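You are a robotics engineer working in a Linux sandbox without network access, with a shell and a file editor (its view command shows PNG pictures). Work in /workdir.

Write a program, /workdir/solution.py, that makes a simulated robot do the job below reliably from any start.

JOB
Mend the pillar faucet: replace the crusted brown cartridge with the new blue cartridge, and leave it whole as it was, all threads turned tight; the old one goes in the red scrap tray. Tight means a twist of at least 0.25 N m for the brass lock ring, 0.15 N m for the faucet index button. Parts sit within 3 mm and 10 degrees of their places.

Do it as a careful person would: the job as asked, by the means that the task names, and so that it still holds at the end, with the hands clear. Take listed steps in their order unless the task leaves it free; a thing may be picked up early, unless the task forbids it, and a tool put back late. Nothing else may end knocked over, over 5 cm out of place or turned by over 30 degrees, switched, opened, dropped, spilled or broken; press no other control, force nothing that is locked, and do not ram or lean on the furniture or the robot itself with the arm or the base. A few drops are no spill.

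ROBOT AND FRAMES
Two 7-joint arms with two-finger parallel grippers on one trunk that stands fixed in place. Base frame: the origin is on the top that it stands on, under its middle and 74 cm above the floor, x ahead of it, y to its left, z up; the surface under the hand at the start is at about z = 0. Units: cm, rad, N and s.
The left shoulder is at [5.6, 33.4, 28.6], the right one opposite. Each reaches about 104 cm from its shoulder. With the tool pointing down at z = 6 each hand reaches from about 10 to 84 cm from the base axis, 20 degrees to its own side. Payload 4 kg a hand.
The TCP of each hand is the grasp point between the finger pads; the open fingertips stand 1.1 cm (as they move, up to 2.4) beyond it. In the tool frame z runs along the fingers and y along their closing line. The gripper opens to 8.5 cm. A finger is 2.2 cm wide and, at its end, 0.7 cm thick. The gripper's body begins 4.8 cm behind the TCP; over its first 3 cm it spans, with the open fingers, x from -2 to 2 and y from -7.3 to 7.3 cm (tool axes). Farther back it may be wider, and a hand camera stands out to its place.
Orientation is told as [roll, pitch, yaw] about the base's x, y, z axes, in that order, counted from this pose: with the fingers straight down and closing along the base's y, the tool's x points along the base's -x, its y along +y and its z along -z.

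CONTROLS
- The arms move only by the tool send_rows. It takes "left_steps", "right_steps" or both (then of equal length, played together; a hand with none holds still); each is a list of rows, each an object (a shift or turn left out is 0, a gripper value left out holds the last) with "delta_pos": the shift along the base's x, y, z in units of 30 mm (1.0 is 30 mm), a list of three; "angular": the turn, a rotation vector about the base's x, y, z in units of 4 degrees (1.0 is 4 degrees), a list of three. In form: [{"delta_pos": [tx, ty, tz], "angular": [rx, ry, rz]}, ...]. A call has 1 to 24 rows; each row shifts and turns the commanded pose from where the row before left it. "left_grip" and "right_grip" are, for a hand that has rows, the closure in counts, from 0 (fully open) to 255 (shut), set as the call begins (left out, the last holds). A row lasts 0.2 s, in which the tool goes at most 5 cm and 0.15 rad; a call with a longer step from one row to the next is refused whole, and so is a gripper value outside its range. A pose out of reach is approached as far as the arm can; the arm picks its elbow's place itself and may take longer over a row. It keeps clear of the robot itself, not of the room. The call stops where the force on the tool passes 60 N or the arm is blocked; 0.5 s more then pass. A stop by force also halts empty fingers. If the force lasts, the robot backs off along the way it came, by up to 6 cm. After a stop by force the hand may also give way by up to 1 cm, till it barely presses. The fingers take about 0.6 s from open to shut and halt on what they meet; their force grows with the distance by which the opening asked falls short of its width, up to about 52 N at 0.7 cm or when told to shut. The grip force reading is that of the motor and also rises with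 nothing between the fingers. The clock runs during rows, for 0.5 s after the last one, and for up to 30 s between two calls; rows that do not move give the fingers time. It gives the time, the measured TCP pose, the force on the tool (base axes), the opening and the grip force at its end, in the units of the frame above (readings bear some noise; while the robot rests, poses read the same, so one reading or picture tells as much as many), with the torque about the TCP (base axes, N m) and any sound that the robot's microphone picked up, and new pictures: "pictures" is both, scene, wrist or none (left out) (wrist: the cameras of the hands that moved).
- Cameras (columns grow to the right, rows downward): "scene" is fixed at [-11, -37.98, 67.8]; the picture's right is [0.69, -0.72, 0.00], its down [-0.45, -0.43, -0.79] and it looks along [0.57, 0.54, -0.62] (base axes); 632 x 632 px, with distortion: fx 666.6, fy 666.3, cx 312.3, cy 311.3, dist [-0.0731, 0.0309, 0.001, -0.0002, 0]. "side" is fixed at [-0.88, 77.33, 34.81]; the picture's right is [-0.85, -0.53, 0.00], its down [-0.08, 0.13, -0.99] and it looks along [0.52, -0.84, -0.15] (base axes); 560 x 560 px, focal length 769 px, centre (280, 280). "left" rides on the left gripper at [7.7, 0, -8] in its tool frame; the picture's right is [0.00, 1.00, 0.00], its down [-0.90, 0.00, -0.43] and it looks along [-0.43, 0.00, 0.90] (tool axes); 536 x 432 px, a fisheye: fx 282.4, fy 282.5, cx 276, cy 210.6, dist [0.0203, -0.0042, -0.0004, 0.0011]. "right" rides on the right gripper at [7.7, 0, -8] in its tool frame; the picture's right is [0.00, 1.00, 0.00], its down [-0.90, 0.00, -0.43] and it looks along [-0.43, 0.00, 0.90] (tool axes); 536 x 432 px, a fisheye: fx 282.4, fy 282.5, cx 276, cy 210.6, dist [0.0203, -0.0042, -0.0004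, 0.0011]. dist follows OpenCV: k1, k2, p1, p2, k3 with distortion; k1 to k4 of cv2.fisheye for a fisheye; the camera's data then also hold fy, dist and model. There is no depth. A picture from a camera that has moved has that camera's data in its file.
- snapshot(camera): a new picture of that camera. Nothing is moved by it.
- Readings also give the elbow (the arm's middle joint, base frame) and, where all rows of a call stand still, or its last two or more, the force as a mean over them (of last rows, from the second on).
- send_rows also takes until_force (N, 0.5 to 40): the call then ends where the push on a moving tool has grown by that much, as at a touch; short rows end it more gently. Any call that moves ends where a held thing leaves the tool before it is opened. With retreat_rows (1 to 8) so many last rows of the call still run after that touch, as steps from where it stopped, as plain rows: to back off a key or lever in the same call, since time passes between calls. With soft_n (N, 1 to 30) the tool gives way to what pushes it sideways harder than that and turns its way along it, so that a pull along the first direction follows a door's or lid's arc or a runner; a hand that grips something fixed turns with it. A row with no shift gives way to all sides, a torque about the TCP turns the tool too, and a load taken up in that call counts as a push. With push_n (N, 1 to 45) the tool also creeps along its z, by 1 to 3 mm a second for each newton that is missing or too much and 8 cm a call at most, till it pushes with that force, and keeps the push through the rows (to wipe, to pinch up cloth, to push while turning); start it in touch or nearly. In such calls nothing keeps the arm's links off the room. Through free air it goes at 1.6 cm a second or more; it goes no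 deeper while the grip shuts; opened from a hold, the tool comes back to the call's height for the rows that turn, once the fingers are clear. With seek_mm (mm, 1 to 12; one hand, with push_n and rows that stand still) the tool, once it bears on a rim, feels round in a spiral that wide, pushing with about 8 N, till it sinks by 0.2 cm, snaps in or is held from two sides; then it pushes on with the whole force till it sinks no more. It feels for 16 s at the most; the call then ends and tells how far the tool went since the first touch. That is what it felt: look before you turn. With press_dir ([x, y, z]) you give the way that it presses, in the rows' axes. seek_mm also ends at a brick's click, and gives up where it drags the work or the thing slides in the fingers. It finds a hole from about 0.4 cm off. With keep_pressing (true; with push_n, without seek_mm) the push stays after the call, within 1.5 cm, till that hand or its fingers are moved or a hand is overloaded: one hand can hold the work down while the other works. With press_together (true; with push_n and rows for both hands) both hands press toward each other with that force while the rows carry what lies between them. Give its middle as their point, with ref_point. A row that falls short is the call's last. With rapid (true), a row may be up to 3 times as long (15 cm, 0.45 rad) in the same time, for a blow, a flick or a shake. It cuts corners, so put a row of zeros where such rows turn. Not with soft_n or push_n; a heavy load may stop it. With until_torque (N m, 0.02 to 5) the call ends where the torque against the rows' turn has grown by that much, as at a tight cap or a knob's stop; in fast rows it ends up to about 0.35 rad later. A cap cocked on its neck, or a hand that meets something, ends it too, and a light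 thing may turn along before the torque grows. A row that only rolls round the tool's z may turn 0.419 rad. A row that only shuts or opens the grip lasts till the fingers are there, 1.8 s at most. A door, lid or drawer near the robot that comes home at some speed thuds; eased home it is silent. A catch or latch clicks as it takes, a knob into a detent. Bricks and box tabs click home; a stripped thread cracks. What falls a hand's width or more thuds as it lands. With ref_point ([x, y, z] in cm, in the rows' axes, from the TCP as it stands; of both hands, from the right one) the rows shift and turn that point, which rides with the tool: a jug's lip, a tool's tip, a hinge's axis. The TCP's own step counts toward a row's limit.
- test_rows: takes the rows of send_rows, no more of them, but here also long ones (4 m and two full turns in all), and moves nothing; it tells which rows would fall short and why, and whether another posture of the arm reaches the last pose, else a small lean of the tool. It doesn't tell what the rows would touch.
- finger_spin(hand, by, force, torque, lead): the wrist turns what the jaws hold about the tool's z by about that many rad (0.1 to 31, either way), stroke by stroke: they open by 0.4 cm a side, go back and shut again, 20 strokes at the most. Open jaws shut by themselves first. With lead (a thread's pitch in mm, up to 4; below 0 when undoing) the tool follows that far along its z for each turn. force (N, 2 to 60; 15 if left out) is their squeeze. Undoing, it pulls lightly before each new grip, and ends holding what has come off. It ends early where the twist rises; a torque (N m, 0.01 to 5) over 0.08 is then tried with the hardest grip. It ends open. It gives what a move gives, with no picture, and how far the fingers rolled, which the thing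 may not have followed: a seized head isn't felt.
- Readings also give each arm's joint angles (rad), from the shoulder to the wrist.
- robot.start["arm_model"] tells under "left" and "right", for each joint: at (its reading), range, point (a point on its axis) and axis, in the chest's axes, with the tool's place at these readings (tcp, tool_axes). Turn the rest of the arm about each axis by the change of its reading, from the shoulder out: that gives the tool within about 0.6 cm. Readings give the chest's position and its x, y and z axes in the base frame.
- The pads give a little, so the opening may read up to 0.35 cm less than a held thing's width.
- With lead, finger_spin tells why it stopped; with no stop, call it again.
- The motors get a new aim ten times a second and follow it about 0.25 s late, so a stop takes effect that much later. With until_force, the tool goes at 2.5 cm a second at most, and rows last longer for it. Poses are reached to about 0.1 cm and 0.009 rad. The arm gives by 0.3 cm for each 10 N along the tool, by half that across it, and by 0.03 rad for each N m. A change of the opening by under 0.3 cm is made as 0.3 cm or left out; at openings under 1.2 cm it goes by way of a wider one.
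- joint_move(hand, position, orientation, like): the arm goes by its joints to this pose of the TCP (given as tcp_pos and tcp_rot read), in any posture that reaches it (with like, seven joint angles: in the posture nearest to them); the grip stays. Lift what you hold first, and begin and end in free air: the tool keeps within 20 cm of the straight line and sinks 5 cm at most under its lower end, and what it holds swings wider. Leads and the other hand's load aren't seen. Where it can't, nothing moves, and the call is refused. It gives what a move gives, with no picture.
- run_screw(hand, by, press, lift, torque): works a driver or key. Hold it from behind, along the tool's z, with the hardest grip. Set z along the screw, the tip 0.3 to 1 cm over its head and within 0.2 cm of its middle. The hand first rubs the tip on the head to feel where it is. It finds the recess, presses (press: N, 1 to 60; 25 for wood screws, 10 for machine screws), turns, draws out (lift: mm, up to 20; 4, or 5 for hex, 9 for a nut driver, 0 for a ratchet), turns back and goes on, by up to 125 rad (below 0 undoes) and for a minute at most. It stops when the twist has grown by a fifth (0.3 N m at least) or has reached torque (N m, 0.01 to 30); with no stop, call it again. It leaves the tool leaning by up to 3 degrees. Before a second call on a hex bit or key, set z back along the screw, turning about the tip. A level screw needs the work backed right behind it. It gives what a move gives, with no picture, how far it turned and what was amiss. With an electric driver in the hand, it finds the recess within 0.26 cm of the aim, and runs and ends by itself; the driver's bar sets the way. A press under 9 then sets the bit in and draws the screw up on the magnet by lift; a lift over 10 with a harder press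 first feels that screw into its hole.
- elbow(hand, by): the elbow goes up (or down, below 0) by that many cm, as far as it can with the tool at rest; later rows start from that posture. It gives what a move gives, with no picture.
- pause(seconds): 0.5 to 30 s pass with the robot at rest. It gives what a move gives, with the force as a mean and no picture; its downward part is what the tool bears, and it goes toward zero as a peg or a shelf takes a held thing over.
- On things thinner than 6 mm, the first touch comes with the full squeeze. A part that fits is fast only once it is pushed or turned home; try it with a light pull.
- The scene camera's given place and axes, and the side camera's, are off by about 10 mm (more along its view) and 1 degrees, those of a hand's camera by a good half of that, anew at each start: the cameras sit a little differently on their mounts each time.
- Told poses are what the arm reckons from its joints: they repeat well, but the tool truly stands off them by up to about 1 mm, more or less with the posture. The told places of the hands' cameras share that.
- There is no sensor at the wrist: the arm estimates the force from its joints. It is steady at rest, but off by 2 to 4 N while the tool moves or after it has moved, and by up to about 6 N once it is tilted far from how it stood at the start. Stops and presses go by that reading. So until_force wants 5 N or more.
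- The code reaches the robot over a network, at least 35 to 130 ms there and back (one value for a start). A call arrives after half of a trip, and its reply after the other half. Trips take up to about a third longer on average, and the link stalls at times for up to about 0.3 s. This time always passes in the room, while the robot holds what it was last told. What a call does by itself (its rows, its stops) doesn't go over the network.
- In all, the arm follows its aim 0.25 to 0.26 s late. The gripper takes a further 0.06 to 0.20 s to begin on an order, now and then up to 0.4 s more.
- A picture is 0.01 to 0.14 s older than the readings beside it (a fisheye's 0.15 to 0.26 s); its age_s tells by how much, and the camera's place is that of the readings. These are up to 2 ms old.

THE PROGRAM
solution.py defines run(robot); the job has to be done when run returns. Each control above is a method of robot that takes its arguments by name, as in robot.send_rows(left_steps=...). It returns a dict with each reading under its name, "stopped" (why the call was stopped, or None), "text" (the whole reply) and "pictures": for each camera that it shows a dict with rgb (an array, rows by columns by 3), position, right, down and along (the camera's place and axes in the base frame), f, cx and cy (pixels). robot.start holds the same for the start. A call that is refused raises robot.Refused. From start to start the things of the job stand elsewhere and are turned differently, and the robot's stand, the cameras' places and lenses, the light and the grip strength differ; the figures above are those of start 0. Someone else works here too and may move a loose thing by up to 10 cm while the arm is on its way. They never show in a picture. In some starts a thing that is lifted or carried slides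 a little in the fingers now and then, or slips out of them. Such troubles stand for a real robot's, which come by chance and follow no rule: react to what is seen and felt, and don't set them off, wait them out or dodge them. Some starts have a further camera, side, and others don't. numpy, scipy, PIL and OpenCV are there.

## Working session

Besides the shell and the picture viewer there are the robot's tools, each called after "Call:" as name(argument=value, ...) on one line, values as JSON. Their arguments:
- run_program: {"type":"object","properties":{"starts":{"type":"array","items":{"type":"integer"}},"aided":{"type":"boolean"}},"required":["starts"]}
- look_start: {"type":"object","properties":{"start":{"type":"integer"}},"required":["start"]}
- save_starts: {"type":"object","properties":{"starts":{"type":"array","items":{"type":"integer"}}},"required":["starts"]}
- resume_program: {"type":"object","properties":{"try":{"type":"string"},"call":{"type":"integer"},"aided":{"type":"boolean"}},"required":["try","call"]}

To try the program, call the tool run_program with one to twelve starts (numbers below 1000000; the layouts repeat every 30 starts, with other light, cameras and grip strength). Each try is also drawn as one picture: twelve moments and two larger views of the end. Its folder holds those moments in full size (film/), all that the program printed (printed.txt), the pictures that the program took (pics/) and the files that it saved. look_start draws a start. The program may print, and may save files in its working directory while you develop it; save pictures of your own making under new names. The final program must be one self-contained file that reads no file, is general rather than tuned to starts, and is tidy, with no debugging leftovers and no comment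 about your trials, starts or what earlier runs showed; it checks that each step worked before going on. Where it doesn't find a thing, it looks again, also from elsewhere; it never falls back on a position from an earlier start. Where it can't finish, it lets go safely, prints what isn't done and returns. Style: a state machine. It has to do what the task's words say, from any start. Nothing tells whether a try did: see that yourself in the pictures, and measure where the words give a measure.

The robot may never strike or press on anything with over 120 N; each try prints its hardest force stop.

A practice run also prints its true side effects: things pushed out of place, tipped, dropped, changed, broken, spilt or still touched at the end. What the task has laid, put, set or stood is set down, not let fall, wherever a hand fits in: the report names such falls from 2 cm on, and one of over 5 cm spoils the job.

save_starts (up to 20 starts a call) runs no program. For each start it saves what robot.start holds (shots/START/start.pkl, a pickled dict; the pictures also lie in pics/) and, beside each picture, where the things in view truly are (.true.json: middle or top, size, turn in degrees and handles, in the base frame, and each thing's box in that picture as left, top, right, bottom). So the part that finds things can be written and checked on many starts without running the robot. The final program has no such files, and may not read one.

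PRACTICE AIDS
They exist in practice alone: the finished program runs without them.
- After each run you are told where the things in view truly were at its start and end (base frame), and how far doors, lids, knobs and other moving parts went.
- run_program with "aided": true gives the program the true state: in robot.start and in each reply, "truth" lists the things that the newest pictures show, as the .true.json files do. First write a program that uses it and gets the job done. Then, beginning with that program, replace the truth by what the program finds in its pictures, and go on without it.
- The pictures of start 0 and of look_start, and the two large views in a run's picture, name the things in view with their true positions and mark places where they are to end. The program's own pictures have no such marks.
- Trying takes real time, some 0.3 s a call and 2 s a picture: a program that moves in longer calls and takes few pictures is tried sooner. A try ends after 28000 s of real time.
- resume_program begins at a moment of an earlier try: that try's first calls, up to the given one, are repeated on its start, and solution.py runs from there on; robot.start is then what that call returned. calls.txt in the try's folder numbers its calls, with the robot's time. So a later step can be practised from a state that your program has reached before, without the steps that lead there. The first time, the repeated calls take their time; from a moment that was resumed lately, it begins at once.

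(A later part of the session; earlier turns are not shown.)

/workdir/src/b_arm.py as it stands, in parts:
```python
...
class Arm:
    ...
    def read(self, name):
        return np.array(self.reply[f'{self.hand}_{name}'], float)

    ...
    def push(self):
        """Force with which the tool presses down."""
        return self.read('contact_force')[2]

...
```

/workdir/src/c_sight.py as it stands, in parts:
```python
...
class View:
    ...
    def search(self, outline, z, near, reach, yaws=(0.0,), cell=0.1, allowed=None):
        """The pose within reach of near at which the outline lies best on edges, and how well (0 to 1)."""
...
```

Call:
run_program(starts=[11,4,23,15,20,38,49,56,59,37,40,48], aided=true)

```text
start 11: the program ran to its end; ended at 762 s after 492 calls; force stops 0; side effects: none; picture: runs/023_start11/film.png
truly, at the start (base frame, cm): pillar faucet on its stone block middle [31.1, 13.2, 5.4], turned -94.0 degrees; new blue cartridge middle [23.6, 37.1, 4.8], turned -125.0 degrees; cross handle middle [30.9, 11.2, 12.8], turned -94.0 degrees; faucet bell shroud middle [30.9, 11.2, 10.3], turned -94.0 degrees; faucet index button middle [30.9, 11.2, 14.4], turned -94.0 degrees; red scrap tray top [23.9, -3.4, 1.2], turned -94.0 degrees; faucet leaflet middle [56.0, 12.2, 13.3], turned -88.0 degrees; red scrap tray middle [23.9, -3.4, 2.0], turned -94.0 degrees; grey work board middle [28.5, 13.3, 0.4], turned -94.0 degrees; left sliding door middle [75.0, 17.0, 29.5], slid to 51.9 (shut 0.0, open 51.9)
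truly, at the end (base frame, cm): pillar faucet on its stone block middle [31.0, 13.3, 5.4], turned -95.0 degrees; new blue cartridge middle [30.9, 11.4, 10.7], turned -95.0 degrees; cross handle middle [30.9, 11.4, 12.8], turned -95.0 degrees; faucet bell shroud middle [30.9, 11.3, 10.3], turned -95.0 degrees; faucet index button middle [30.9, 11.3, 14.4], turned -172.0 degrees; crusted brown cartridge middle [24.2, -3.1, 5.2], turned -89.0 degrees; red scrap tray top [24.0, -3.3, 1.2], turned -93.0 degrees; grey work board middle [28.5, 13.5, 0.4], turned -94.0 degrees; faucet leaflet middle [56.0, 12.2, 13.3], turned -88.0 degrees; red scrap tray middle [24.0, -3.3, 2.0], turned -93.0 degrees; left sliding door middle [75.0, 17.0, 29.5], slid to 51.9 (shut 0.0, open 51.9)
truly, parts that move: left sliding door slides from 0 (shut) to 519 (open) mm: 519 at the start, 519 to 519 on the way, 519 at the end

start 4: the program ran to its end; ended at 611 s after 459 calls; force stops 0; side effects: none; picture: runs/023_start4/film.png
truly, at the start (base frame, cm): pillar faucet on its stone block middle [29.7, 9.6, 5.4], turned -79.0 degrees; new blue cartridge middle [18.6, 23.0, 4.8], turned -77.0 degrees; cross handle middle [30.1, 7.7, 12.8], turned -79.0 degrees; faucet bell shroud middle [30.1, 7.7, 10.3], turned -79.0 degrees; faucet index button middle [30.1, 7.7, 14.4], turned -79.0 degrees; red scrap tray top [24.7, -8.0, 1.2], turned -88.0 degrees; left sliding door middle [75.0, 22.0, 29.5], slid to 51.9 (shut 0.0, open 51.9); faucet leaflet middle [54.7, 8.3, 13.3], turned -89.0 degrees; red scrap tray middle [24.7, -8.0, 2.0], turned -88.0 degrees; grey work board middle [27.7, 9.1, 0.4], turned -88.0 degrees
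truly, at the end (base frame, cm): pillar faucet on its stone block middle [29.8, 9.6, 5.4], turned -79.0 degrees; new blue cartridge middle [21.1, 9.0, 2.8], turned 41.0 degrees; cross handle middle [29.7, 24.7, 1.7], turned -105.0 degrees; brass lock ring middle [36.9, -13.2, 1.7], turned -50.0 degrees; faucet bell shroud middle [36.5, -4.1, 2.3], turned -60.0 degrees; faucet index button middle [19.2, 7.3, 1.5], turned -32.0 degrees; crusted brown cartridge middle [25.0, -8.0, 5.2], turned -60.0 degrees; red scrap tray top [24.7, -8.0, 1.2], turned -88.0 degrees; grey work board middle [27.7, 9.1, 0.4], turned -88.0 degrees; red scrap tray middle [24.7, -8.0, 2.0], turned -88.0 degrees; faucet leaflet middle [54.7, 8.3, 13.3], turned -89.0 degrees
truly, parts that move: left sliding door slides from 0 (shut) to 519 (open) mm: 519 at the start, 519 to 519 on the way, 519 at the end
!! FASTEN new the new cartridge is not seated
!! PICK new the part slipped out of the fingers
!! PICK new the new cartridge is no longer where it was
!! PICK new the new cartridge is no longer where it was
!! PICK new the new cartridge is no longer where it was
!! PICK new the new cartridge is no longer where it was
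!! PICK new the new cartridge is no longer where it was
!! PICK new the new cartridge is no longer where it was
!! PICK new the new cartridge is no longer where it was
!! PICK new the new cartridge is no longer where it was
!! PICK new the new cartridge is no longer where it was
!! PICK new the new cartridge is no longer where it was
Stopped because the new cartridge is no longer where it was. Not done: fit the new cartridge, fit the lock ring, fit the bell shroud, fit the cross handle, fit the index button.

start 23: the program ran to its end; ended at 717 s after 480 calls; force stops 0; side effects: none; picture: runs/023_start23/film.png
truly, at the start (base frame, cm): pillar faucet on its stone block middle [32.3, 7.3, 5.4], turned -89.0 degrees; new blue cartridge middle [21.1, 22.4, 4.8], turned -101.0 degrees; cross handle middle [32.3, 5.3, 12.8], turned -89.0 degrees; faucet bell shroud middle [32.3, 5.3, 10.3], turned -89.0 degrees; faucet index button middle [32.3, 5.3, 14.4], turned -89.0 degrees; red scrap tray top [29.4, -8.5, 1.2], turned -91.0 degrees; red scrap tray middle [29.4, -8.5, 2.0], turned -91.0 degrees; faucet leaflet middle [59.4, 6.1, 13.3], turned -91.0 degrees; grey work board middle [33.2, 8.4, 0.4], turned -91.0 degrees; left sliding door middle [80.0, 17.0, 29.5], slid to 51.9 (shut 0.0, open 51.9)
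truly, at the end (base frame, cm): pillar faucet on its stone block middle [32.3, 7.3, 5.4], turned -90.0 degrees; new blue cartridge middle [32.3, 5.3, 10.7], turned -90.0 degrees; cross handle middle [32.3, 5.3, 12.8], turned -90.0 degrees; faucet bell shroud middle [32.3, 5.3, 10.3], turned -81.0 degrees; faucet index button middle [32.3, 5.3, 14.4], turned -149.0 degrees; crusted brown cartridge middle [29.4, -8.3, 5.2], turned -89.0 degrees; red scrap tray top [29.5, -8.4, 1.2], turned -91.0 degrees; grey work board middle [33.3, 8.5, 0.4], turned -91.0 degrees; red scrap tray middle [29.5, -8.4, 2.0], turned -91.0 degrees; faucet leaflet middle [59.4, 6.1, 13.3], turned -91.0 degrees
truly, parts that move: left sliding door slides from 0 (shut) to 519 (open) mm: 519 at the start, 519 to 519 on the way, 519 at the end
!! PUT_AWAY shroud the part slipped out of the fingers

start 15: the program ran to its end; ended at 725 s after 489 calls; force stops 0; side effects: none; picture: runs/023_start15/film.png
truly, at the start (base frame, cm): pillar faucet on its stone block middle [20.9, -1.8, 5.4], turned -99.0 degrees; new blue cartridge middle [18.0, 12.6, 4.8], turned 110.0 degrees; cross handle middle [20.6, -3.7, 12.8], turned -99.0 degrees; faucet bell shroud middle [20.6, -3.7, 10.3], turned -99.0 degrees; faucet index button middle [20.6, -3.7, 14.4], turned -99.0 degrees; red scrap tray top [20.8, -17.4, 1.2], turned -89.0 degrees; left sliding door middle [70.0, 2.0, 29.5], slid to 51.9 (shut 0.0, open 51.9); faucet leaflet middle [50.9, -5.2, 13.3], turned -92.0 degrees; red scrap tray middle [20.8, -17.4, 2.0], turned -89.0 degrees
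truly, at the end (base frame, cm): pillar faucet on its stone block middle [20.8, -1.9, 5.4], turned -99.0 degrees; new blue cartridge middle [20.5, -3.9, 10.7], turned -99.0 degrees; cross handle middle [20.5, -3.9, 12.8], turned -99.0 degrees; faucet bell shroud middle [20.5, -3.9, 10.3], turned -99.0 degrees; faucet index button middle [20.5, -3.9, 14.4], turned 111.0 degrees; crusted brown cartridge middle [22.3, -16.0, 5.2], turned -90.0 degrees; red scrap tray top [20.8, -17.4, 1.2], turned -89.0 degrees; grey work board middle [24.0, -0.3, 0.4], turned -89.0 degrees; red scrap tray middle [20.8, -17.4, 2.0], turned -89.0 degrees; faucet leaflet middle [50.9, -5.2, 13.3], turned -92.0 degrees
truly, parts that move: left sliding door slides from 0 (shut) to 519 (open) mm: 519 at the start, 519 to 519 on the way, 519 at the end
!! PICK button the fingers did not close on the index button

start 20: the program ran to its end; ended at 710 s after 476 calls; force stops 0; side effects: none; picture: runs/023_start20/film.png
truly, at the start (base frame, cm): pillar faucet on its stone block middle [28.1, 9.8, 5.4], turned -68.0 degrees; new blue cartridge middle [16.3, 10.2, 4.8], turned -96.0 degrees; cross handle middle [28.8, 7.9, 12.8], turned -68.0 degrees; faucet bell shroud middle [28.8, 7.9, 10.3], turned -68.0 degrees; faucet index button middle [28.8, 7.9, 14.4], turned -68.0 degrees; red scrap tray top [25.1, -7.8, 1.2], turned -86.0 degrees; faucet leaflet middle [55.0, 20.7, 13.3], turned -91.0 degrees; left sliding door middle [75.0, 22.0, 29.5], slid to 51.9 (shut 0.0, open 51.9); red scrap tray middle [25.1, -7.8, 2.0], turned -86.0 degrees; grey work board middle [27.3, 9.4, 0.4], turned -86.0 degrees
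truly, at the end (base frame, cm): pillar faucet on its stone block middle [28.1, 9.8, 5.4], turned -69.0 degrees; new blue cartridge middle [28.8, 8.0, 10.7], turned -69.0 degrees; cross handle middle [28.8, 7.9, 12.8], turned -70.0 degrees; faucet bell shroud middle [28.8, 7.9, 10.3], turned -70.0 degrees; faucet index button middle [28.8, 7.9, 14.4], turned -101.0 degrees; crusted brown cartridge middle [25.1, -7.6, 5.2], turned -61.0 degrees; red scrap tray top [25.1, -7.7, 1.2], turned -86.0 degrees; grey work board middle [27.3, 9.5, 0.4], turned -86.0 degrees; red scrap tray middle [25.1, -7.7, 2.0], turned -86.0 degrees; faucet leaflet middle [55.0, 20.7, 13.3], turned -91.0 degrees
truly, parts that move: left sliding door slides from 0 (shut) to 519 (open) mm: 519 at the start, 519 to 519 on the way, 519 at the end
!! PICK button the index button is no longer where it was

start 38: the program ran to its end; ended at 763 s after 508 calls; force stops 0; side effects: none; picture: runs/023_start38/film.png
truly, at the start (base frame, cm): pillar faucet on its stone block middle [31.2, 15.7, 5.4], turned -111.0 degrees; new blue cartridge middle [16.3, 22.9, 4.8], turned -153.0 degrees; cross handle middle [30.4, 13.8, 12.8], turned -111.0 degrees; faucet bell shroud middle [30.4, 13.8, 10.3], turned -111.0 degrees; faucet index button middle [30.4, 13.8, 14.4], turned -111.0 degrees; red scrap tray top [25.4, -2.2, 1.2], turned -89.0 degrees; faucet leaflet middle [54.5, 12.2, 13.3], turned -88.0 degrees; red scrap tray middle [25.4, -2.2, 2.0], turned -89.0 degrees; grey work board middle [28.7, 14.9, 0.4], turned -89.0 degrees; left sliding door middle [75.0, 17.0, 29.5], slid to 51.9 (shut 0.0, open 51.9)
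truly, at the end (base frame, cm): pillar faucet on its stone block middle [31.1, 15.7, 5.4], turned -112.0 degrees; new blue cartridge middle [30.4, 13.8, 10.7], turned -112.0 degrees; cross handle middle [30.4, 13.8, 12.8], turned -110.0 degrees; faucet bell shroud middle [30.4, 13.8, 10.3], turned -111.0 degrees; faucet index button middle [30.4, 13.8, 14.4], turned -121.0 degrees; crusted brown cartridge middle [25.3, -2.0, 5.2], turned -119.0 degrees; red scrap tray top [25.4, -2.0, 1.2], turned -89.0 degrees; grey work board middle [28.8, 15.0, 0.4], turned -89.0 degrees; faucet leaflet middle [54.5, 12.2, 13.3], turned -88.0 degrees; red scrap tray middle [25.4, -2.0, 2.0], turned -89.0 degrees
truly, parts that move: left sliding door slides from 0 (shut) to 519 (open) mm: 519 at the start, 519 to 519 on the way, 519 at the end
!! PUT_AWAY button the part slipped out of the fingers
!! PICK ring the lock ring is no longer where it was

start 49: the program ran to its end; ended at 728 s after 486 calls; force stops 0; side effects: none; picture: runs/023_start49/film.png
truly, at the start (base frame, cm): pillar faucet on its stone block middle [23.2, 8.8, 5.4], turned -89.0 degrees; new blue cartridge middle [31.2, 30.3, 4.8], turned 24.0 degrees; cross handle middle [23.2, 6.8, 12.8], turned -89.0 degrees; faucet bell shroud middle [23.2, 6.8, 10.3], turned -89.0 degrees; faucet index button middle [23.2, 6.8, 14.4], turned -89.0 degrees; red scrap tray top [23.5, -8.4, 1.2], turned -94.0 degrees; faucet leaflet middle [55.9, 6.9, 13.3], turned -91.0 degrees; red scrap tray middle [23.5, -8.4, 2.0], turned -94.0 degrees; grey work board middle [28.1, 8.3, 0.4], turned -94.0 degrees; left sliding door middle [75.0, 12.0, 29.5], slid to 51.9 (shut 0.0, open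 51.9)
truly, at the end (base frame, cm): pillar faucet on its stone block middle [23.1, 8.8, 5.4], turned -90.0 degrees; new blue cartridge middle [23.1, 6.8, 10.7], turned -90.0 degrees; cross handle middle [23.1, 6.9, 12.8], turned -90.0 degrees; faucet bell shroud middle [23.1, 6.8, 10.3], turned -90.0 degrees; faucet index button middle [23.1, 6.8, 14.4], turned -169.0 degrees; crusted brown cartridge middle [23.5, -8.5, 5.2], turned -90.0 degrees; red scrap tray top [23.5, -8.3, 1.2], turned -94.0 degrees; grey work board middle [28.1, 8.5, 0.4], turned -94.0 degrees; red scrap tray middle [23.5, -8.3, 2.0], turned -94.0 degrees; faucet leaflet middle [55.9, 6.9, 13.3], turned -91.0 degrees
truly, parts that move: left sliding door slides from 0 (shut) to 519 (open) mm: 519 at the start, 519 to 519 on the way, 519 at the end

start 56: the program ran to its end; ended at 788 s after 513 calls; force stops 0; side effects: none; picture: runs/023_start56/film.png
truly, at the start (base frame, cm): pillar faucet on its stone block middle [29.5, 9.5, 5.4], turned -86.0 degrees; new blue cartridge middle [15.2, 12.3, 4.8], turned 160.0 degrees; cross handle middle [29.6, 7.5, 12.8], turned -86.0 degrees; faucet bell shroud middle [29.6, 7.5, 10.3], turned -86.0 degrees; faucet index button middle [29.6, 7.5, 14.4], turned -86.0 degrees; red scrap tray top [23.8, -8.4, 1.2], turned -92.0 degrees; faucet leaflet middle [55.4, 4.3, 13.3], turned -88.0 degrees; grey work board middle [27.8, 8.5, 0.4], turned -92.0 degrees; red scrap tray middle [23.8, -8.4, 2.0], turned -92.0 degrees; left sliding door middle [75.0, 12.0, 29.5], slid to 51.9 (shut 0.0, open 51.9)
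truly, at the end (base frame, cm): pillar faucet on its stone block middle [29.6, 9.6, 5.4], turned -86.0 degrees; new blue cartridge middle [29.7, 7.6, 10.7], turned -86.0 degrees; cross handle middle [29.7, 7.6, 12.8], turned -86.0 degrees; faucet bell shroud middle [29.7, 7.6, 10.3], turned -85.0 degrees; faucet index button middle [29.7, 7.6, 14.4], turned -179.0 degrees; crusted brown cartridge middle [24.0, -8.4, 5.2], turned -89.0 degrees; red scrap tray top [23.9, -8.3, 1.2], turned -92.0 degrees; grey work board middle [27.9, 8.6, 0.4], turned -92.0 degrees; faucet leaflet middle [55.4, 4.3, 13.3], turned -88.0 degrees; red scrap tray middle [23.9, -8.3, 2.0], turned -92.0 degrees
truly, parts that move: left sliding door slides from 0 (shut) to 519 (open) mm: 519 at the start, 519 to 519 on the way, 519 at the end
!! PUT_AWAY ring the part slipped out of the fingers

start 59: the program ran to its end; ended at 373 s after 280 calls; force stops 0; side effects: none; picture: runs/023_start59/film.png
truly, at the start (base frame, cm): pillar faucet on its stone block middle [36.0, 13.2, 5.4], turned -89.0 degrees; new blue cartridge middle [22.3, 29.2, 4.8], turned -87.0 degrees; cross handle middle [36.0, 11.2, 12.8], turned -89.0 degrees; faucet bell shroud middle [36.0, 11.2, 10.3], turned -89.0 degrees; faucet index button middle [36.0, 11.2, 14.4], turned -89.0 degrees; red scrap tray top [29.4, -6.0, 1.2], turned -92.0 degrees; faucet leaflet middle [61.0, 12.4, 13.3], turned -93.0 degrees; red scrap tray middle [29.4, -6.0, 2.0], turned -92.0 degrees; left sliding door middle [80.0, 17.0, 29.5], slid to 51.9 (shut 0.0, open 51.9); grey work board middle [33.6, 10.9, 0.4], turned -92.0 degrees
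truly, at the end (base frame, cm): pillar faucet on its stone block middle [36.0, 13.0, 5.4], turned -89.0 degrees; new blue cartridge middle [22.3, 29.2, 4.8], turned -87.0 degrees; cross handle middle [41.6, -0.9, 1.7], turned -75.0 degrees; brass lock ring middle [24.3, 18.8, 1.7], turned -56.0 degrees; faucet bell shroud middle [23.8, 4.9, 2.3], turned -179.0 degrees; faucet index button middle [25.1, 11.7, 1.5], turned -66.0 degrees; crusted brown cartridge middle [28.5, -5.8, 5.2], turned -91.0 degrees; red scrap tray top [29.4, -5.9, 1.2], turned -92.0 degrees; grey work board middle [33.7, 10.9, 0.4], turned -92.0 degrees; red scrap tray middle [29.4, -5.9, 2.0], turned -92.0 degrees; faucet leaflet middle [61.0, 12.4, 13.3], turned -93.0 degrees
truly, parts that move: left sliding door slides from 0 (shut) to 519 (open) mm: 519 at the start, 519 to 519 on the way, 519 at the end
!! PICK new a place is out of reach
!! PICK new a place is out of reach
!! PICK new a place is out of reach
!! PICK new a place is out of reach
!! PICK new a place is out of reach
!! PICK new a place is out of reach
!! PICK new a place is out of reach
!! PICK new a place is out of reach
!! PICK new a place is out of reach
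!! PICK new a place is out of reach
!! PICK new a place is out of reach
!! PICK new a place is out of reach
Stopped because a place is out of reach. Not done: fit the new cartridge, fit the lock ring, fit the bell shroud, fit the cross handle, fit the index button.

start 37: the program ran to its end; ended at 1010 s after 671 calls; force stops 0; side effects: none; picture: runs/023_start37/film.png
truly, at the start (base frame, cm): pillar faucet on its stone block middle [29.0, 7.3, 5.4], turned -86.0 degrees; new blue cartridge middle [19.3, 5.5, 4.8], turned 176.0 degrees; cross handle middle [29.2, 5.3, 12.8], turned -86.0 degrees; faucet bell shroud middle [29.2, 5.3, 10.3], turned -86.0 degrees; faucet index button middle [29.2, 5.3, 14.4], turned -86.0 degrees; red scrap tray top [26.2, -12.3, 1.2], turned -88.0 degrees; faucet leaflet middle [56.3, 16.5, 13.3], turned -90.0 degrees; left sliding door middle [75.0, 17.0, 29.5], slid to 51.9 (shut 0.0, open 51.9); red scrap tray middle [26.2, -12.3, 2.0], turned -88.0 degrees; grey work board middle [29.0, 4.8, 0.4], turned -88.0 degrees
truly, at the end (base frame, cm): pillar faucet on its stone block middle [29.2, 6.6, 5.4], turned -87.0 degrees; new blue cartridge middle [29.3, 4.6, 10.7], turned -87.0 degrees; cross handle middle [29.3, 4.6, 12.8], turned -87.0 degrees; faucet bell shroud middle [29.3, 4.6, 10.3], turned -86.0 degrees; faucet index button middle [29.3, 4.6, 14.4], turned -163.0 degrees; crusted brown cartridge middle [26.4, -12.1, 5.2], turned -90.0 degrees; red scrap tray top [26.3, -12.1, 1.2], turned -88.0 degrees; grey work board middle [29.1, 5.0, 0.4], turned -88.0 degrees; red scrap tray middle [26.3, -12.1, 2.0], turned -88.0 degrees; faucet leaflet middle [56.3, 16.5, 13.3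], turned -90.0 degrees
truly, parts that move: left sliding door slides from 0 (shut) to 519 (open) mm: 519 at the start, 519 to 519 on the way, 519 at the end
!! FASTEN new the new cartridge is not seated
!! FASTEN new the new cartridge is not seated

start 40: the program ran to its end; ended at 1068 s after 699 calls; force stops 0; side effects: none; picture: runs/023_start40/film.png
truly, at the start (base frame, cm): pillar faucet on its stone block middle [36.0, 12.0, 5.4], turned -81.0 degrees; new blue cartridge middle [20.7, 7.1, 4.8], turned -138.0 degrees; cross handle middle [36.3, 10.0, 12.8], turned -81.0 degrees; faucet bell shroud middle [36.3, 10.0, 10.3], turned -81.0 degrees; faucet index button middle [36.3, 10.0, 14.4], turned -81.0 degrees; red scrap tray top [30.0, -7.6, 1.2], turned -86.0 degrees; faucet leaflet middle [60.5, 5.7, 13.3], turned -90.0 degrees; left sliding door middle [80.0, 17.0, 29.5], slid to 51.9 (shut 0.0, open 51.9); red scrap tray middle [30.0, -7.6, 2.0], turned -86.0 degrees; grey work board middle [32.3, 9.6, 0.4], turned -86.0 degrees
truly, at the end (base frame, cm): pillar faucet on its stone block middle [36.0, 10.6, 5.4], turned -82.0 degrees; new blue cartridge middle [36.4, 8.7, 10.7], turned -82.0 degrees; cross handle middle [36.3, 8.7, 12.8], turned -82.0 degrees; faucet bell shroud middle [36.3, 8.7, 10.3], turned -81.0 degrees; faucet index button middle [36.3, 8.7, 14.4], turned 169.0 degrees; crusted brown cartridge middle [30.1, -7.2, 5.2], turned -90.0 degrees; red scrap tray top [30.1, -7.4, 1.2], turned -86.0 degrees; grey work board middle [32.4, 9.8, 0.4], turned -86.0 degrees; faucet leaflet middle [60.5, 5.7, 13.3], turned -90.0 degrees; red scrap tray middle [30.1, -7.4, 2.0], turned -86.0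 degrees; left sliding door middle [80.0, 17.0, 29.5], slid to 51.9 (shut 0.0, open 51.9)
truly, parts that move: left sliding door slides from 0 (shut) to 519 (open) mm: 519 at the start, 519 to 519 on the way, 519 at the end
!! FASTEN new the new cartridge is not seated
!! TAKE_OFF new the new cartridge is stuck
!! TAKE_OFF new the fingers did not close on the new cartridge
!! TAKE_OFF new the fingers did not close on the new cartridge
!! TAKE_OFF new the fingers did not close on the new cartridge

start 48: the program ran to its end; ended at 691 s after 462 calls; force stops 0; side effects: none; picture: runs/023_start48/film.png
truly, at the start (base frame, cm): pillar faucet on its stone block middle [31.4, 8.3, 5.4], turned -82.0 degrees; new blue cartridge middle [26.5, 31.2, 4.8], turned 10.0 degrees; cross handle middle [31.7, 6.3, 12.8], turned -82.0 degrees; faucet bell shroud middle [31.7, 6.3, 10.3], turned -82.0 degrees; faucet index button middle [31.7, 6.3, 14.4], turned -82.0 degrees; red scrap tray top [28.9, -8.5, 1.2], turned -93.0 degrees; red scrap tray middle [28.9, -8.5, 2.0], turned -93.0 degrees; faucet leaflet middle [60.6, 15.1, 13.3], turned -94.0 degrees; grey work board middle [33.2, 8.4, 0.4], turned -93.0 degrees; left sliding door middle [80.0, 17.0, 29.5], slid to 51.9 (shut 0.0, open 51.9)
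truly, at the end (base frame, cm): pillar faucet on its stone block middle [31.6, 8.3, 5.4], turned -82.0 degrees; new blue cartridge middle [31.9, 6.3, 10.7], turned -82.0 degrees; cross handle middle [31.9, 6.3, 12.8], turned -84.0 degrees; faucet bell shroud middle [31.9, 6.3, 10.3], turned -81.0 degrees; faucet index button middle [31.9, 6.3, 14.4], turned 173.0 degrees; crusted brown cartridge middle [29.1, -8.4, 5.2], turned -90.0 degrees; red scrap tray top [29.0, -8.4, 1.2], turned -93.0 degrees; grey work board middle [33.3, 8.4, 0.4], turned -93.0 degrees; red scrap tray middle [29.0, -8.4, 2.0], turned -93.0 degrees; faucet leaflet middle [60.6, 15.1, 13.3], turned -94.0 degrees
truly, parts that move: left sliding door slides from 0 (shut) to 519 (open) mm: 519 at the start, 519 to 519 on the way, 519 at the end
```

```bash
cd /workdir && cat > dev/lg.py <<'E'
"""lg.py run from_pattern nth nlines : compact log"""
import sys,re
r,pat,nth,n=sys.argv[1],sys.argv[2],int(sys.argv[3]),int(sys.argv[4]); back=int(sys.argv[5]) if len(sys.argv)>5 else 0
L=open(f'runs/{r}/my_log.txt').read().split('\n')
i=[k for k,l in enumerate(L) if re.search(pat,l)][nth]
for l in L[max(i-back,0):i+n]:
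    l=re.sub(r' j7=.*','',l); l=re.sub(r' o=None| w=-?0\.00(?= o|:)','',l); l=re.sub(r'o=(\d\.\d\d)\d+',r'o=\1',l)
    l=re.sub(r'rot=\[-?0\.0(0\d)? -?0\.0(0\d)? (\S+)\]',r'y=\3',l).replace('] r ','] ').replace('d=[0.0 0.0 ','dz[').replace('d=[-0.0 -0.0 ','dz[').replace('d=[0.0 -0.0 ','dz[').replace('d=[-0.0 0.0 ','dz[')
    l=re.sub(r'\| stopped in row (\d+) \(right hand\): ',r'|stop \1 ',l); l=re.sub(r'; the commanded.*','',l).replace('the force on the tool changed by as much as was asked','touch')
    if 'find tray' in l: continue
    print(l.strip()[:150])
E
python dev/lg.py 023_start4 '== place_new' 0 75
```

```text
== place_new
[358.8] n=3 dz[8.2]: p=[18.57 22.98 19.55] y=0.258 F=[-0.5 -1.4 -0.7] Tz=0.1 w=0.88 gf=40.4
[360.5] n=5 d=[11.54 -15.38 0.0] w=-0.07: p=[30.09 7.56 19.48] y=0.185 F=[-0.6 -2.4 -0.4] Tz=0.05 w=0.88 gf=40.8
[361.6] n=3 dz[0.0]: p=[30.08 7.61 19.46] y=0.185 F=[-0.7 -2.3 -0.3] Tz=0.04 w=0.88 gf=40.6
look 26
T new blue cartridge [30.1, 7.5, 15.8] -80.0 tilt 1
find faucet [30.04  7.59] 1.76 fit 0.80
faucet [30.09  7.63] -79.1
[362.5] n=1 d=[0.05 0.04 -1.2]: p=[30.11 7.62 18.26] y=0.185 F=[-0.5 -2.0 0.2] Tz=0.1 w=0.88 gf=40.7
[365.2] n=12 dz[-2.3]: p=[30.21 7.62 16.76] y=0.185 F=[-0.7 -1.6 1.6] Tz=0.04 w=0.88 gf=40.5
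|stop 11 touch
rests new 0.16
[366.4] n=3 dz[0.0]: p=[30.21 7.62 16.76] y=0.185 F=[-0.9 -1.9 2.2] Tz=0.02 w=0.88 gf=41.0
look 27
T new blue cartridge [30.2, 7.6, 13.1] -80.0 tilt 1
[370.2] n=16 dz[-3.06]: p=[30.19 7.72 14.86] y=0.188 F=[-3.4 -4.8 22.2] Tz=0.1 w=0.88 gf=40.8
[371.0] n=1 dz[1.16]: p=[30.18 7.72 14.87] y=0.188 F=[1.0 0.2 1.8] Tz=0.1 w=0.88 gf=41.1
== fasten_new
[372.1] n=1 dz[0.0] o=3.0: p=[30.12 7.65 14.89] y=0.188 F=[-1.0 -0.8 1.1] Tz=0.11 w=3.0 gf=0.1
[372.9] n=1 dz[0.8]: p=[30.19 7.62 15.66] y=0.187 F=[-1.1 -1.1 0.8] Tz=0.03 w=3.0 gf=0.1
[374.0] n=1 dz[0.0] o=1.4: p=[30.19 7.61 15.66] y=0.187 F=[-1.1 -0.9 0.9] Tz=0.03 w=1.41 gf=0.0
[376.9] n=19 dz[-2.2]: p=[30.2 7.6 14.76] y=0.189 F=[-2.0 -0.5 2.6] Tz=0.09 w=1.41 gf=0.2
|stop 11 touch
proud new 0.6
[378.0] n=3 dz[-0.3]: p=[30.2 7.6 14.75] y=0.189 F=[-2.7 -1.8 7.5] Tz=0.09 w=1.41 gf=0.1
[379.2] n=3 dz[-0.3]: p=[30.2 7.61 14.73] y=0.188 F=[-3.6 -3.3 13.2] Tz=0.08 w=1.41 gf=0.8
[380.3] n=3 dz[-0.3]: p=[30.2 7.64 14.72] y=0.188 F=[-4.4 -4.9 18.7] Tz=0.09 w=1.45 gf=2.2
[381.5] n=3 dz[-0.3]: p=[30.19 7.67 14.71] y=0.188 F=[-4.8 -5.9 22.2] Tz=0.12 w=1.47 gf=3.2
[382.6] n=3 dz[-0.3]: p=[30.26 7.7 14.43] rot=[0.002 -0.01 0.187] F=[-3.0 -5.6 23.7] Tz=0.12 w=1.45 gf=1.8
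[383.8] n=3 dz[-0.3]: p=[30.2 7.7 14.33] y=0.188 F=[-4.8 -7.4 28.1] Tz=0.13 w=1.47 gf=3.6
[385.4] n=3 dz[-0.3]: p=[30.21 7.72 14.34] y=0.188 F=[-5.0 -8.8 33.9] Tz=0.13 w=1.2 gf=8.0
[386.6] n=3 dz[-0.3]: p=[30.21 7.72 14.34] y=0.188 F=[-5.9 -10.8 39.6] Tz=0.12 w=1.2 gf=7.3
[387.8] n=3 dz[-0.3]: p=[30.22 7.73 14.34] rot=[0.0 -0.011 0.188] F=[-6.8 -12.4 45.3] Tz=0.13 w=1.2 gf=7.0
[388.9] n=3 dz[-0.3]: p=[30.22 7.74 14.33] rot=[0.002 -0.011 0.188] F=[-7.6 -13.9 51.0] Tz=0.12 w=1.2 gf=7.4
[390.0] n=2 dz[3.9]: p=[30.13 7.64 15.67] y=0.188 F=[-1.0 -1.4 -0.1] Tz=0.14 w=1.41 gf=0.2
|stop 2 the held thing left the tool
[390.8] n=1 d=[-0.04 -0.01 -0.01]: p=[30.13 7.64 15.68] y=0.188 F=[-1.0 -1.3 -0.1] Tz=0.12 w=1.45 gf=0.1
[394.2] n=19 dz[-2.2]: p=[30.1 7.63 14.4] y=0.189 F=[-0.8 -2.0 1.6] Tz=0.12 w=1.41 gf=0.1
|stop 14 touch
proud new 0.24
[395.3] n=3 dz[5.1]: p=[30.13 7.63 19.52] y=0.189 F=[-0.6 -2.5 -0.4] Tz=-0.01 w=1.45 gf=0.1
[396.5] n=3 dz[0.0]: p=[30.06 7.63 19.46] y=0.189 F=[-0.6 -2.4 -0.4] Tz=0.0 w=1.45 gf=0.0
look 28
T new blue cartridge [30.2, 7.7, 10.8] -79.0 tilt 2
!! FASTEN new the new cartridge is not seated
== recover_new
[397.7] n=3 dz[0.0]: p=[30.06 7.63 19.47] y=0.189 F=[-0.7 -2.5 -0.4] Tz=0.01 w=1.45 gf=0.1
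look 29
[399.1] n=1 dz[0.0] o=3.0: p=[30.06 7.63 19.46] y=0.189 F=[-0.7 -2.5 -0.5] Tz=0.0 w=2.92 gf=0.1
[399.9] n=1 dz[0.0]: p=[30.06 7.63 19.46] y=0.189 F=[-0.6 -2.6 -0.4] Tz=0.01 w=2.92 gf=0.1
== take_off_new
[401.6] n=4 dz[0.0] w=-1.57 o=3.0: p=[30.06 7.65 19.49] y=-1.382 F=[-0.7 -1.3 0.9] Tz=0.08 w=2.92 gf=0.1
[403.4] elbow: p=[30.1 7.6 19.47] y=-1.377 F=[-1.4 -1.1 -0.1] Tz=0.09 w=2.92 gf=0.1
[404.6] n=3 dz[0.0]: p=[30.08 7.6 19.46] y=-1.377 F=[-1.4 -1.3 -0.1] Tz=0.07 w=2.92 gf=0.0
look 30
find faucet [30.09  7.63] 1.76 fit 0.86
faucet [30.12  7.66] -79.1
[405.6] n=2 d=[0.03 0.03 -3.7]: p=[30.09 7.61 15.81] y=-1.376 F=[-0.7 -0.8 1.1] Tz=0.12 w=2.92 gf=0.0
[406.8] n=3 dz[-1.5]: p=[30.11 7.63 14.26] y=-1.377 F=[-1.6 -2.4 0.7] Tz=0.06 w=2.92 gf=0.0
[407.9] n=1 dz[0.0] o=0.0: p=[30.16 7.64 14.46] y=-1.377 F=[-1.0 -2.9 3.5] Tz=0.03 w=0.92 gf=40.5
[409.5] n=5 dz[0.3]: p=[30.16 7.64 14.47] y=-1.377 F=[-0.5 -2.2 -3.0] Tz=0.02 w=0.88 gf=40.7
[411.1] n=5 dz[0.3]: p=[30.16 7.64 14.47] y=-1.377 F=[0.1 -1.3 -11.9] Tz=0.01 w=0.88 gf=40.6
[412.6] n=5 dz[0.3]: p=[30.1 7.61 14.66] y=-1.377 F=[-0.5 -1.4 -14.6] Tz=0.01 w=0.88 gf=40.6
[414.2] n=5 dz[0.3]: p=[30.08 7.61 15.48] y=-1.377 F=[-0.8 -1.7 -15.3] Tz=-0.01 w=0.88 gf=40.7
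[415.7] n=5 dz[0.3]: p=[30.11 7.6 15.69] y=-1.377 F=[-0.2 -1.3 -14.7] Tz=0.01 w=0.88 gf=40.7
[417.3] n=5 dz[0.3]: p=[30.1 7.62 16.01] y=-1.377 F=[-0.1 -1.4 -14.6] Tz=0.01 w=0.88 gf=40.4
[418.8] n=5 dz[0.3]: p=[30.12 7.63 16.59] y=-1.377 F=[0.4 -2.0 -8.7] Tz=0.04 w=0.88 gf=40.5
[420.4] n=5 dz[0.3]: p=[30.12 7.63 17.11] y=-1.377 F=[0.7 -1.5 -0.1] Tz=0.06 w=0.88 gf=40.6
[421.9] n=5 dz[0.3]: p=[30.11 7.65 17.44] y=-1.377 F=[-0.2 -2.1 0.5] Tz=0.1 w=0.88 gf=40.8
[423.5] n=5 dz[0.3]: p=[30.12 7.65 17.76] y=-1.377 F=[0.5 -1.6 0.4] Tz=0.08 w=0.88 gf=40.9
[424.4] n=2 dz[2.2]: p=[30.11 7.6 19.44] y=-1.375 F=[-1.8 -1.7 -0.2] Tz=0.2 w=0.88 gf=40.7
== put_away_new
[426.7] n=7 d=[-12.15 5.65 0.0] w=0.86: p=[17.95 13.27 19.46] y=-0.522 F=[-0.8 -3.1 -0.8] Tz=0.0 w=0.88 gf=41.2
[427.8] n=3 dz[0.0]: p=[17.9 13.31 19.48] y=-0.523 F=[-1.2 -2.3 -1.1] Tz=0.01 w=0.88 gf=40.9
look 31
```

```bash
cd /workdir && for s in 4 37 40 11 23 15 20 38 49 56 48; do echo "$s: $(grep -h 'rests new\|proud new\|T new\|   cross' runs/023_start$s/my_log.txt | sed 's/T new blue cartridge/T/; s/ \+/ /g; s/\(cross \[[^]]*\]\).*/\1/' | head -14 | tr '\n' ';')"; done
```

```text
4:  T [18.6, 23.0, 4.8] -77.0 tilt 0; cross [18.56 23. ]; T [30.1, 7.5, 15.8] -80.0 tilt 1; rests new 0.16; T [30.2, 7.6, 13.1] -80.0 tilt 1; proud new 0.6; proud new 0.24; T [30.2, 7.7, 10.8] -79.0 tilt 2; T [17.9, 13.3, 15.8] -30.0 tilt 0; T [18.0, 13.3, 4.8] -30.0 tilt 0; cross [17.92 13.26]; T [21.1, 9.0, 2.8] 41.0 tilt 83;
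37:  T [19.3, 5.5, 4.8] 176.0 tilt 0; cross [19.42 5.6 ]; T [29.5, 5.2, 15.7] -85.0 tilt 0; rests new 0.83; T [29.4, 5.3, 13.7] -85.0 tilt 0; T [29.4, 5.2, 13.0] -85.0 tilt 0; proud new 0.53; proud new 0.24; T [29.4, 5.2, 10.8] -85.0 tilt 2; T [36.8, 20.8, 15.7] -120.0 tilt 2; T [36.7, 20.8, 4.8] -120.0 tilt 0; cross [36.68 20.89]; T [29.5, 5.3, 15.7] -86.0 tilt 0; rests new 0.17;
40:  T [20.7, 7.1, 4.8] -138.0 tilt 0; cross [20.73 7.15]; T [36.3, 9.9, 15.9] -82.0 tilt 0; rests new 0.03; T [36.3, 9.9, 13.1] -82.0 tilt 0; proud new 0.69; proud new 0.24; T [36.4, 10.0, 10.8] -81.0 tilt 2; T [36.5, 9.2, 11.7] -81.0 tilt 4; T [24.8, 8.2, 16.4] -120.0 tilt 3; T [24.6, 8.3, 4.8] -120.0 tilt 0; cross [24.58 8.34]; T [36.4, 8.7, 15.8] -81.0 tilt 0; rests new 0.09;
11:  T [23.6, 37.1, 4.8] -125.0 tilt 0; T [34.4, -9.7, 17.2] -125.0 tilt 1; T [34.4, -9.7, 4.8] -124.0 tilt 0; cross [34.47 -9.61]; T [31.0, 11.2, 15.9] -95.0 tilt 0; rests new 0.05; T [30.9, 11.2, 13.1] -95.0 tilt 0; proud new 0.53; proud new 0.15; T [31.0, 11.3, 10.8] -95.0 tilt 0;
23:  T [21.1, 22.4, 4.8] -101.0 tilt 0; cross [21.1 22.5]; T [32.4, 5.2, 15.6] -88.0 tilt 1; rests new 0.32; T [32.5, 5.3, 13.1] -88.0 tilt 1; proud new 0.16; proud new 0.19; T [32.5, 5.3, 10.8] -88.0 tilt 1; T [32.3, 5.3, 10.7] -90.0 tilt 0;
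15:  T [18.0, 12.6, 4.8] 110.0 tilt 0; cross [17.96 12.63]; T [20.7, -3.7, 15.8] -98.0 tilt 0; rests new 0.13; T [20.7, -3.8, 13.1] -98.0 tilt 1; proud new 0.19; proud new 0.18; T [20.7, -3.8, 10.8] -98.0 tilt 0; T [20.5, -3.9, 10.7] -99.0 tilt 0;
20:  T [16.3, 10.2, 4.8] -96.0 tilt 0; cross [16.3 10.23]; T [28.6, 8.0, 15.9] -69.0 tilt 1; rests new 0.02; T [28.8, 7.9, 13.0] -69.0 tilt 0; proud new 0.38; proud new 0.14; T [28.9, 8.0, 10.7] -69.0 tilt 0;
38:  T [16.3, 22.9, 4.8] -153.0 tilt 0; cross [16.38 22.94]; T [30.3, 13.6, 15.9] -111.0 tilt 0; rests new 0.07; T [30.4, 13.8, 13.1] -111.0 tilt 0; proud new 0.32; proud new 0.2; T [30.5, 13.8, 10.8] -111.0 tilt 2; T [30.4, 13.8, 10.7] -112.0 tilt 0;
49:  T [31.2, 30.3, 4.8] 24.0 tilt 0; T [31.4, 21.5, 17.3] 24.0 tilt 1; T [31.4, 21.5, 4.8] 24.0 tilt 0; cross [31.31 21.6 ]; T [23.0, 6.6, 15.8] -90.0 tilt 0; rests new 0.08; T [23.1, 6.8, 13.1] -90.0 tilt 0; proud new 0.14; proud new 0.12; T [23.2, 6.8, 10.8] -89.0 tilt 0;
56:  T [15.2, 12.3, 4.8] 160.0 tilt 0; cross [15.27 12.4 ]; T [30.0, 7.5, 15.6] -85.0 tilt 0; rests new 0.39; T [29.8, 7.5, 13.1] -85.0 tilt 0; proud new 0.22; proud new 0.16; T [29.8, 7.6, 10.8] -85.0 tilt 0;
48:  T [26.5, 31.2, 4.8] 10.0 tilt 0; cross [26.55 31.15]; T [31.8, 6.4, 15.8] -81.0 tilt 0; rests new 0.09; T [31.8, 6.3, 13.1] -81.0 tilt 0; proud new 0.47; proud new 0.17; T [31.9, 6.3, 10.8] -81.0 tilt 1;
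```

```bash
cd /workdir && cat > dev/stats.py <<'E'
import sys,re,glob
for r in sorted(sys.argv[1:],key=lambda r:(r.split('_')[0],int(r.split('start')[1]))):
    L=open(r+'/my_log.txt').read().split('\n'); st=''; pull={}; tw={}; pr={}; rs={}; gf=0; push={}
    for l in L:
        if l.startswith('=='): st=l[3:]
        g=re.search(r'F=\[\S+ \S+ (\S+)\].* gf=(\S+)',l)
        if g:
            f=float(g[1]); gf=max(gf,float(g[2]))
            if st.startswith('take_off'): pull[st[9:]]=max(pull.get(st[9:],0),-f)
            if st.startswith(('fasten','place')): k=st.split('_')[1]; push[k]=max(push.get(k,0),f)
        g=re.match(r'\s+(twist|proud|rests) (\w+) (\S+)',l)
        if g: {'twist':tw,'proud':pr,'rests':rs}[g[1]][g[2]]=float(g[3])
    f=lambda d,ks,n=2:' '.join(f'{d[k]:.{n}f}' if k in d else '-' for k in ks.split())
    print(r[5:].replace('_start','/').ljust(10),f'g{gf:.0f} pull',f(pull,'handle shroud old',0),'| push',f(push,'shroud',0),'| rest',f(rs,'new ring shroud handle button'),'| proud',f(pr,'new ring shroud handle button'),'| tw',f(tw,'ring button'),'|',sum('snap' in l for l in L),'crack'*any('crack' in l for l in L),'thud'*any('thud' in l for l in L))
E
python dev/stats.py runs/021_* runs/023_*
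```

```text
021/3      g44 pull 2 14 12 | push 33 | rest 0.03 -0.01 0.06 0.01 0.09 | proud 0.14 -0.09 -0.01 0.06 0.04 | tw 0.42 0.36 | 1  
021/8      g41 pull 1 12 13 | push 32 | rest 0.03 0.04 -0.02 -0.03 0.06 | proud 0.17 -0.07 0.04 0.08 0.08 | tw 0.98 0.25 | 1  
021/11     g52 pull 2 14 14 | push - | rest - - - - - | proud - - - - - | tw - - | 0  
021/22     g41 pull 2 16 11 | push 32 | rest -0.25 0.05 0.01 0.05 0.01 | proud 0.14 -0.06 0.02 0.09 0.09 | tw 0.69 0.34 | 1  
023/4      g41 pull 2 7 8 | push - | rest 0.16 - - - - | proud 0.24 - - - - | tw - - | 0  
023/11     g52 pull 2 15 14 | push 33 | rest 0.05 0.01 -0.08 -0.01 0.07 | proud 0.15 -0.03 0.06 0.10 0.10 | tw 0.48 0.35 | 1  
023/15     g51 pull 2 8 14 | push 28 | rest 0.13 0.05 -0.04 0.01 0.02 | proud 0.18 -0.02 0.08 0.13 0.12 | tw 0.57 0.38 | 1  
023/20     g43 pull 1 16 8 | push 22 | rest 0.02 0.07 -0.09 -0.01 0.09 | proud 0.14 -0.04 0.05 0.09 0.10 | tw 0.72 0.41 | 1  
023/23     g41 pull 0 14 7 | push 34 | rest 0.32 -0.01 -0.02 0.03 0.04 | proud 0.19 -0.03 0.06 0.11 0.12 | tw 0.55 0.32 | 1  
023/37     g41 pull 1 16 14 | push 36 | rest 0.16 0.01 0.01 0.04 0.00 | proud 0.23 0.00 0.08 0.13 0.13 | tw 0.61 0.45 | 1  
023/38     g40 pull 2 19 7 | push 28 | rest 0.07 0.00 -0.03 0.05 0.02 | proud 0.20 -0.03 0.06 0.13 0.10 | tw 0.78 0.27 | 1  
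023/40     g50 pull 3 13 14 | push 31 | rest 0.09 -0.05 -0.05 0.03 0.05 | proud 0.17 -0.02 0.07 0.12 0.09 | tw 0.55 0.36 | 1  
023/48     g50 pull 1 11 10 | push 28 | rest 0.09 0.02 0.00 0.10 0.05 | proud 0.17 -0.06 0.02 0.09 0.10 | tw 0.47 0.27 | 1  
023/49     g47 pull 1 12 13 | push 31 | rest 0.08 0.00 -0.03 0.02 0.00 | proud 0.12 -0.06 0.04 0.08 0.10 | tw 0.90 0.35 | 1  
023/56     g51 pull 1 13 12 | push 29 | rest 0.39 -0.01 0.00 0.35 0.08 | proud 0.16 -0.02 0.04 0.12 0.09 | tw 0.95 0.45 | 1  thud
023/59     g40 pull 2 14 9 | push - | rest - - - - - | proud - - - - - | tw - - | 0  
```

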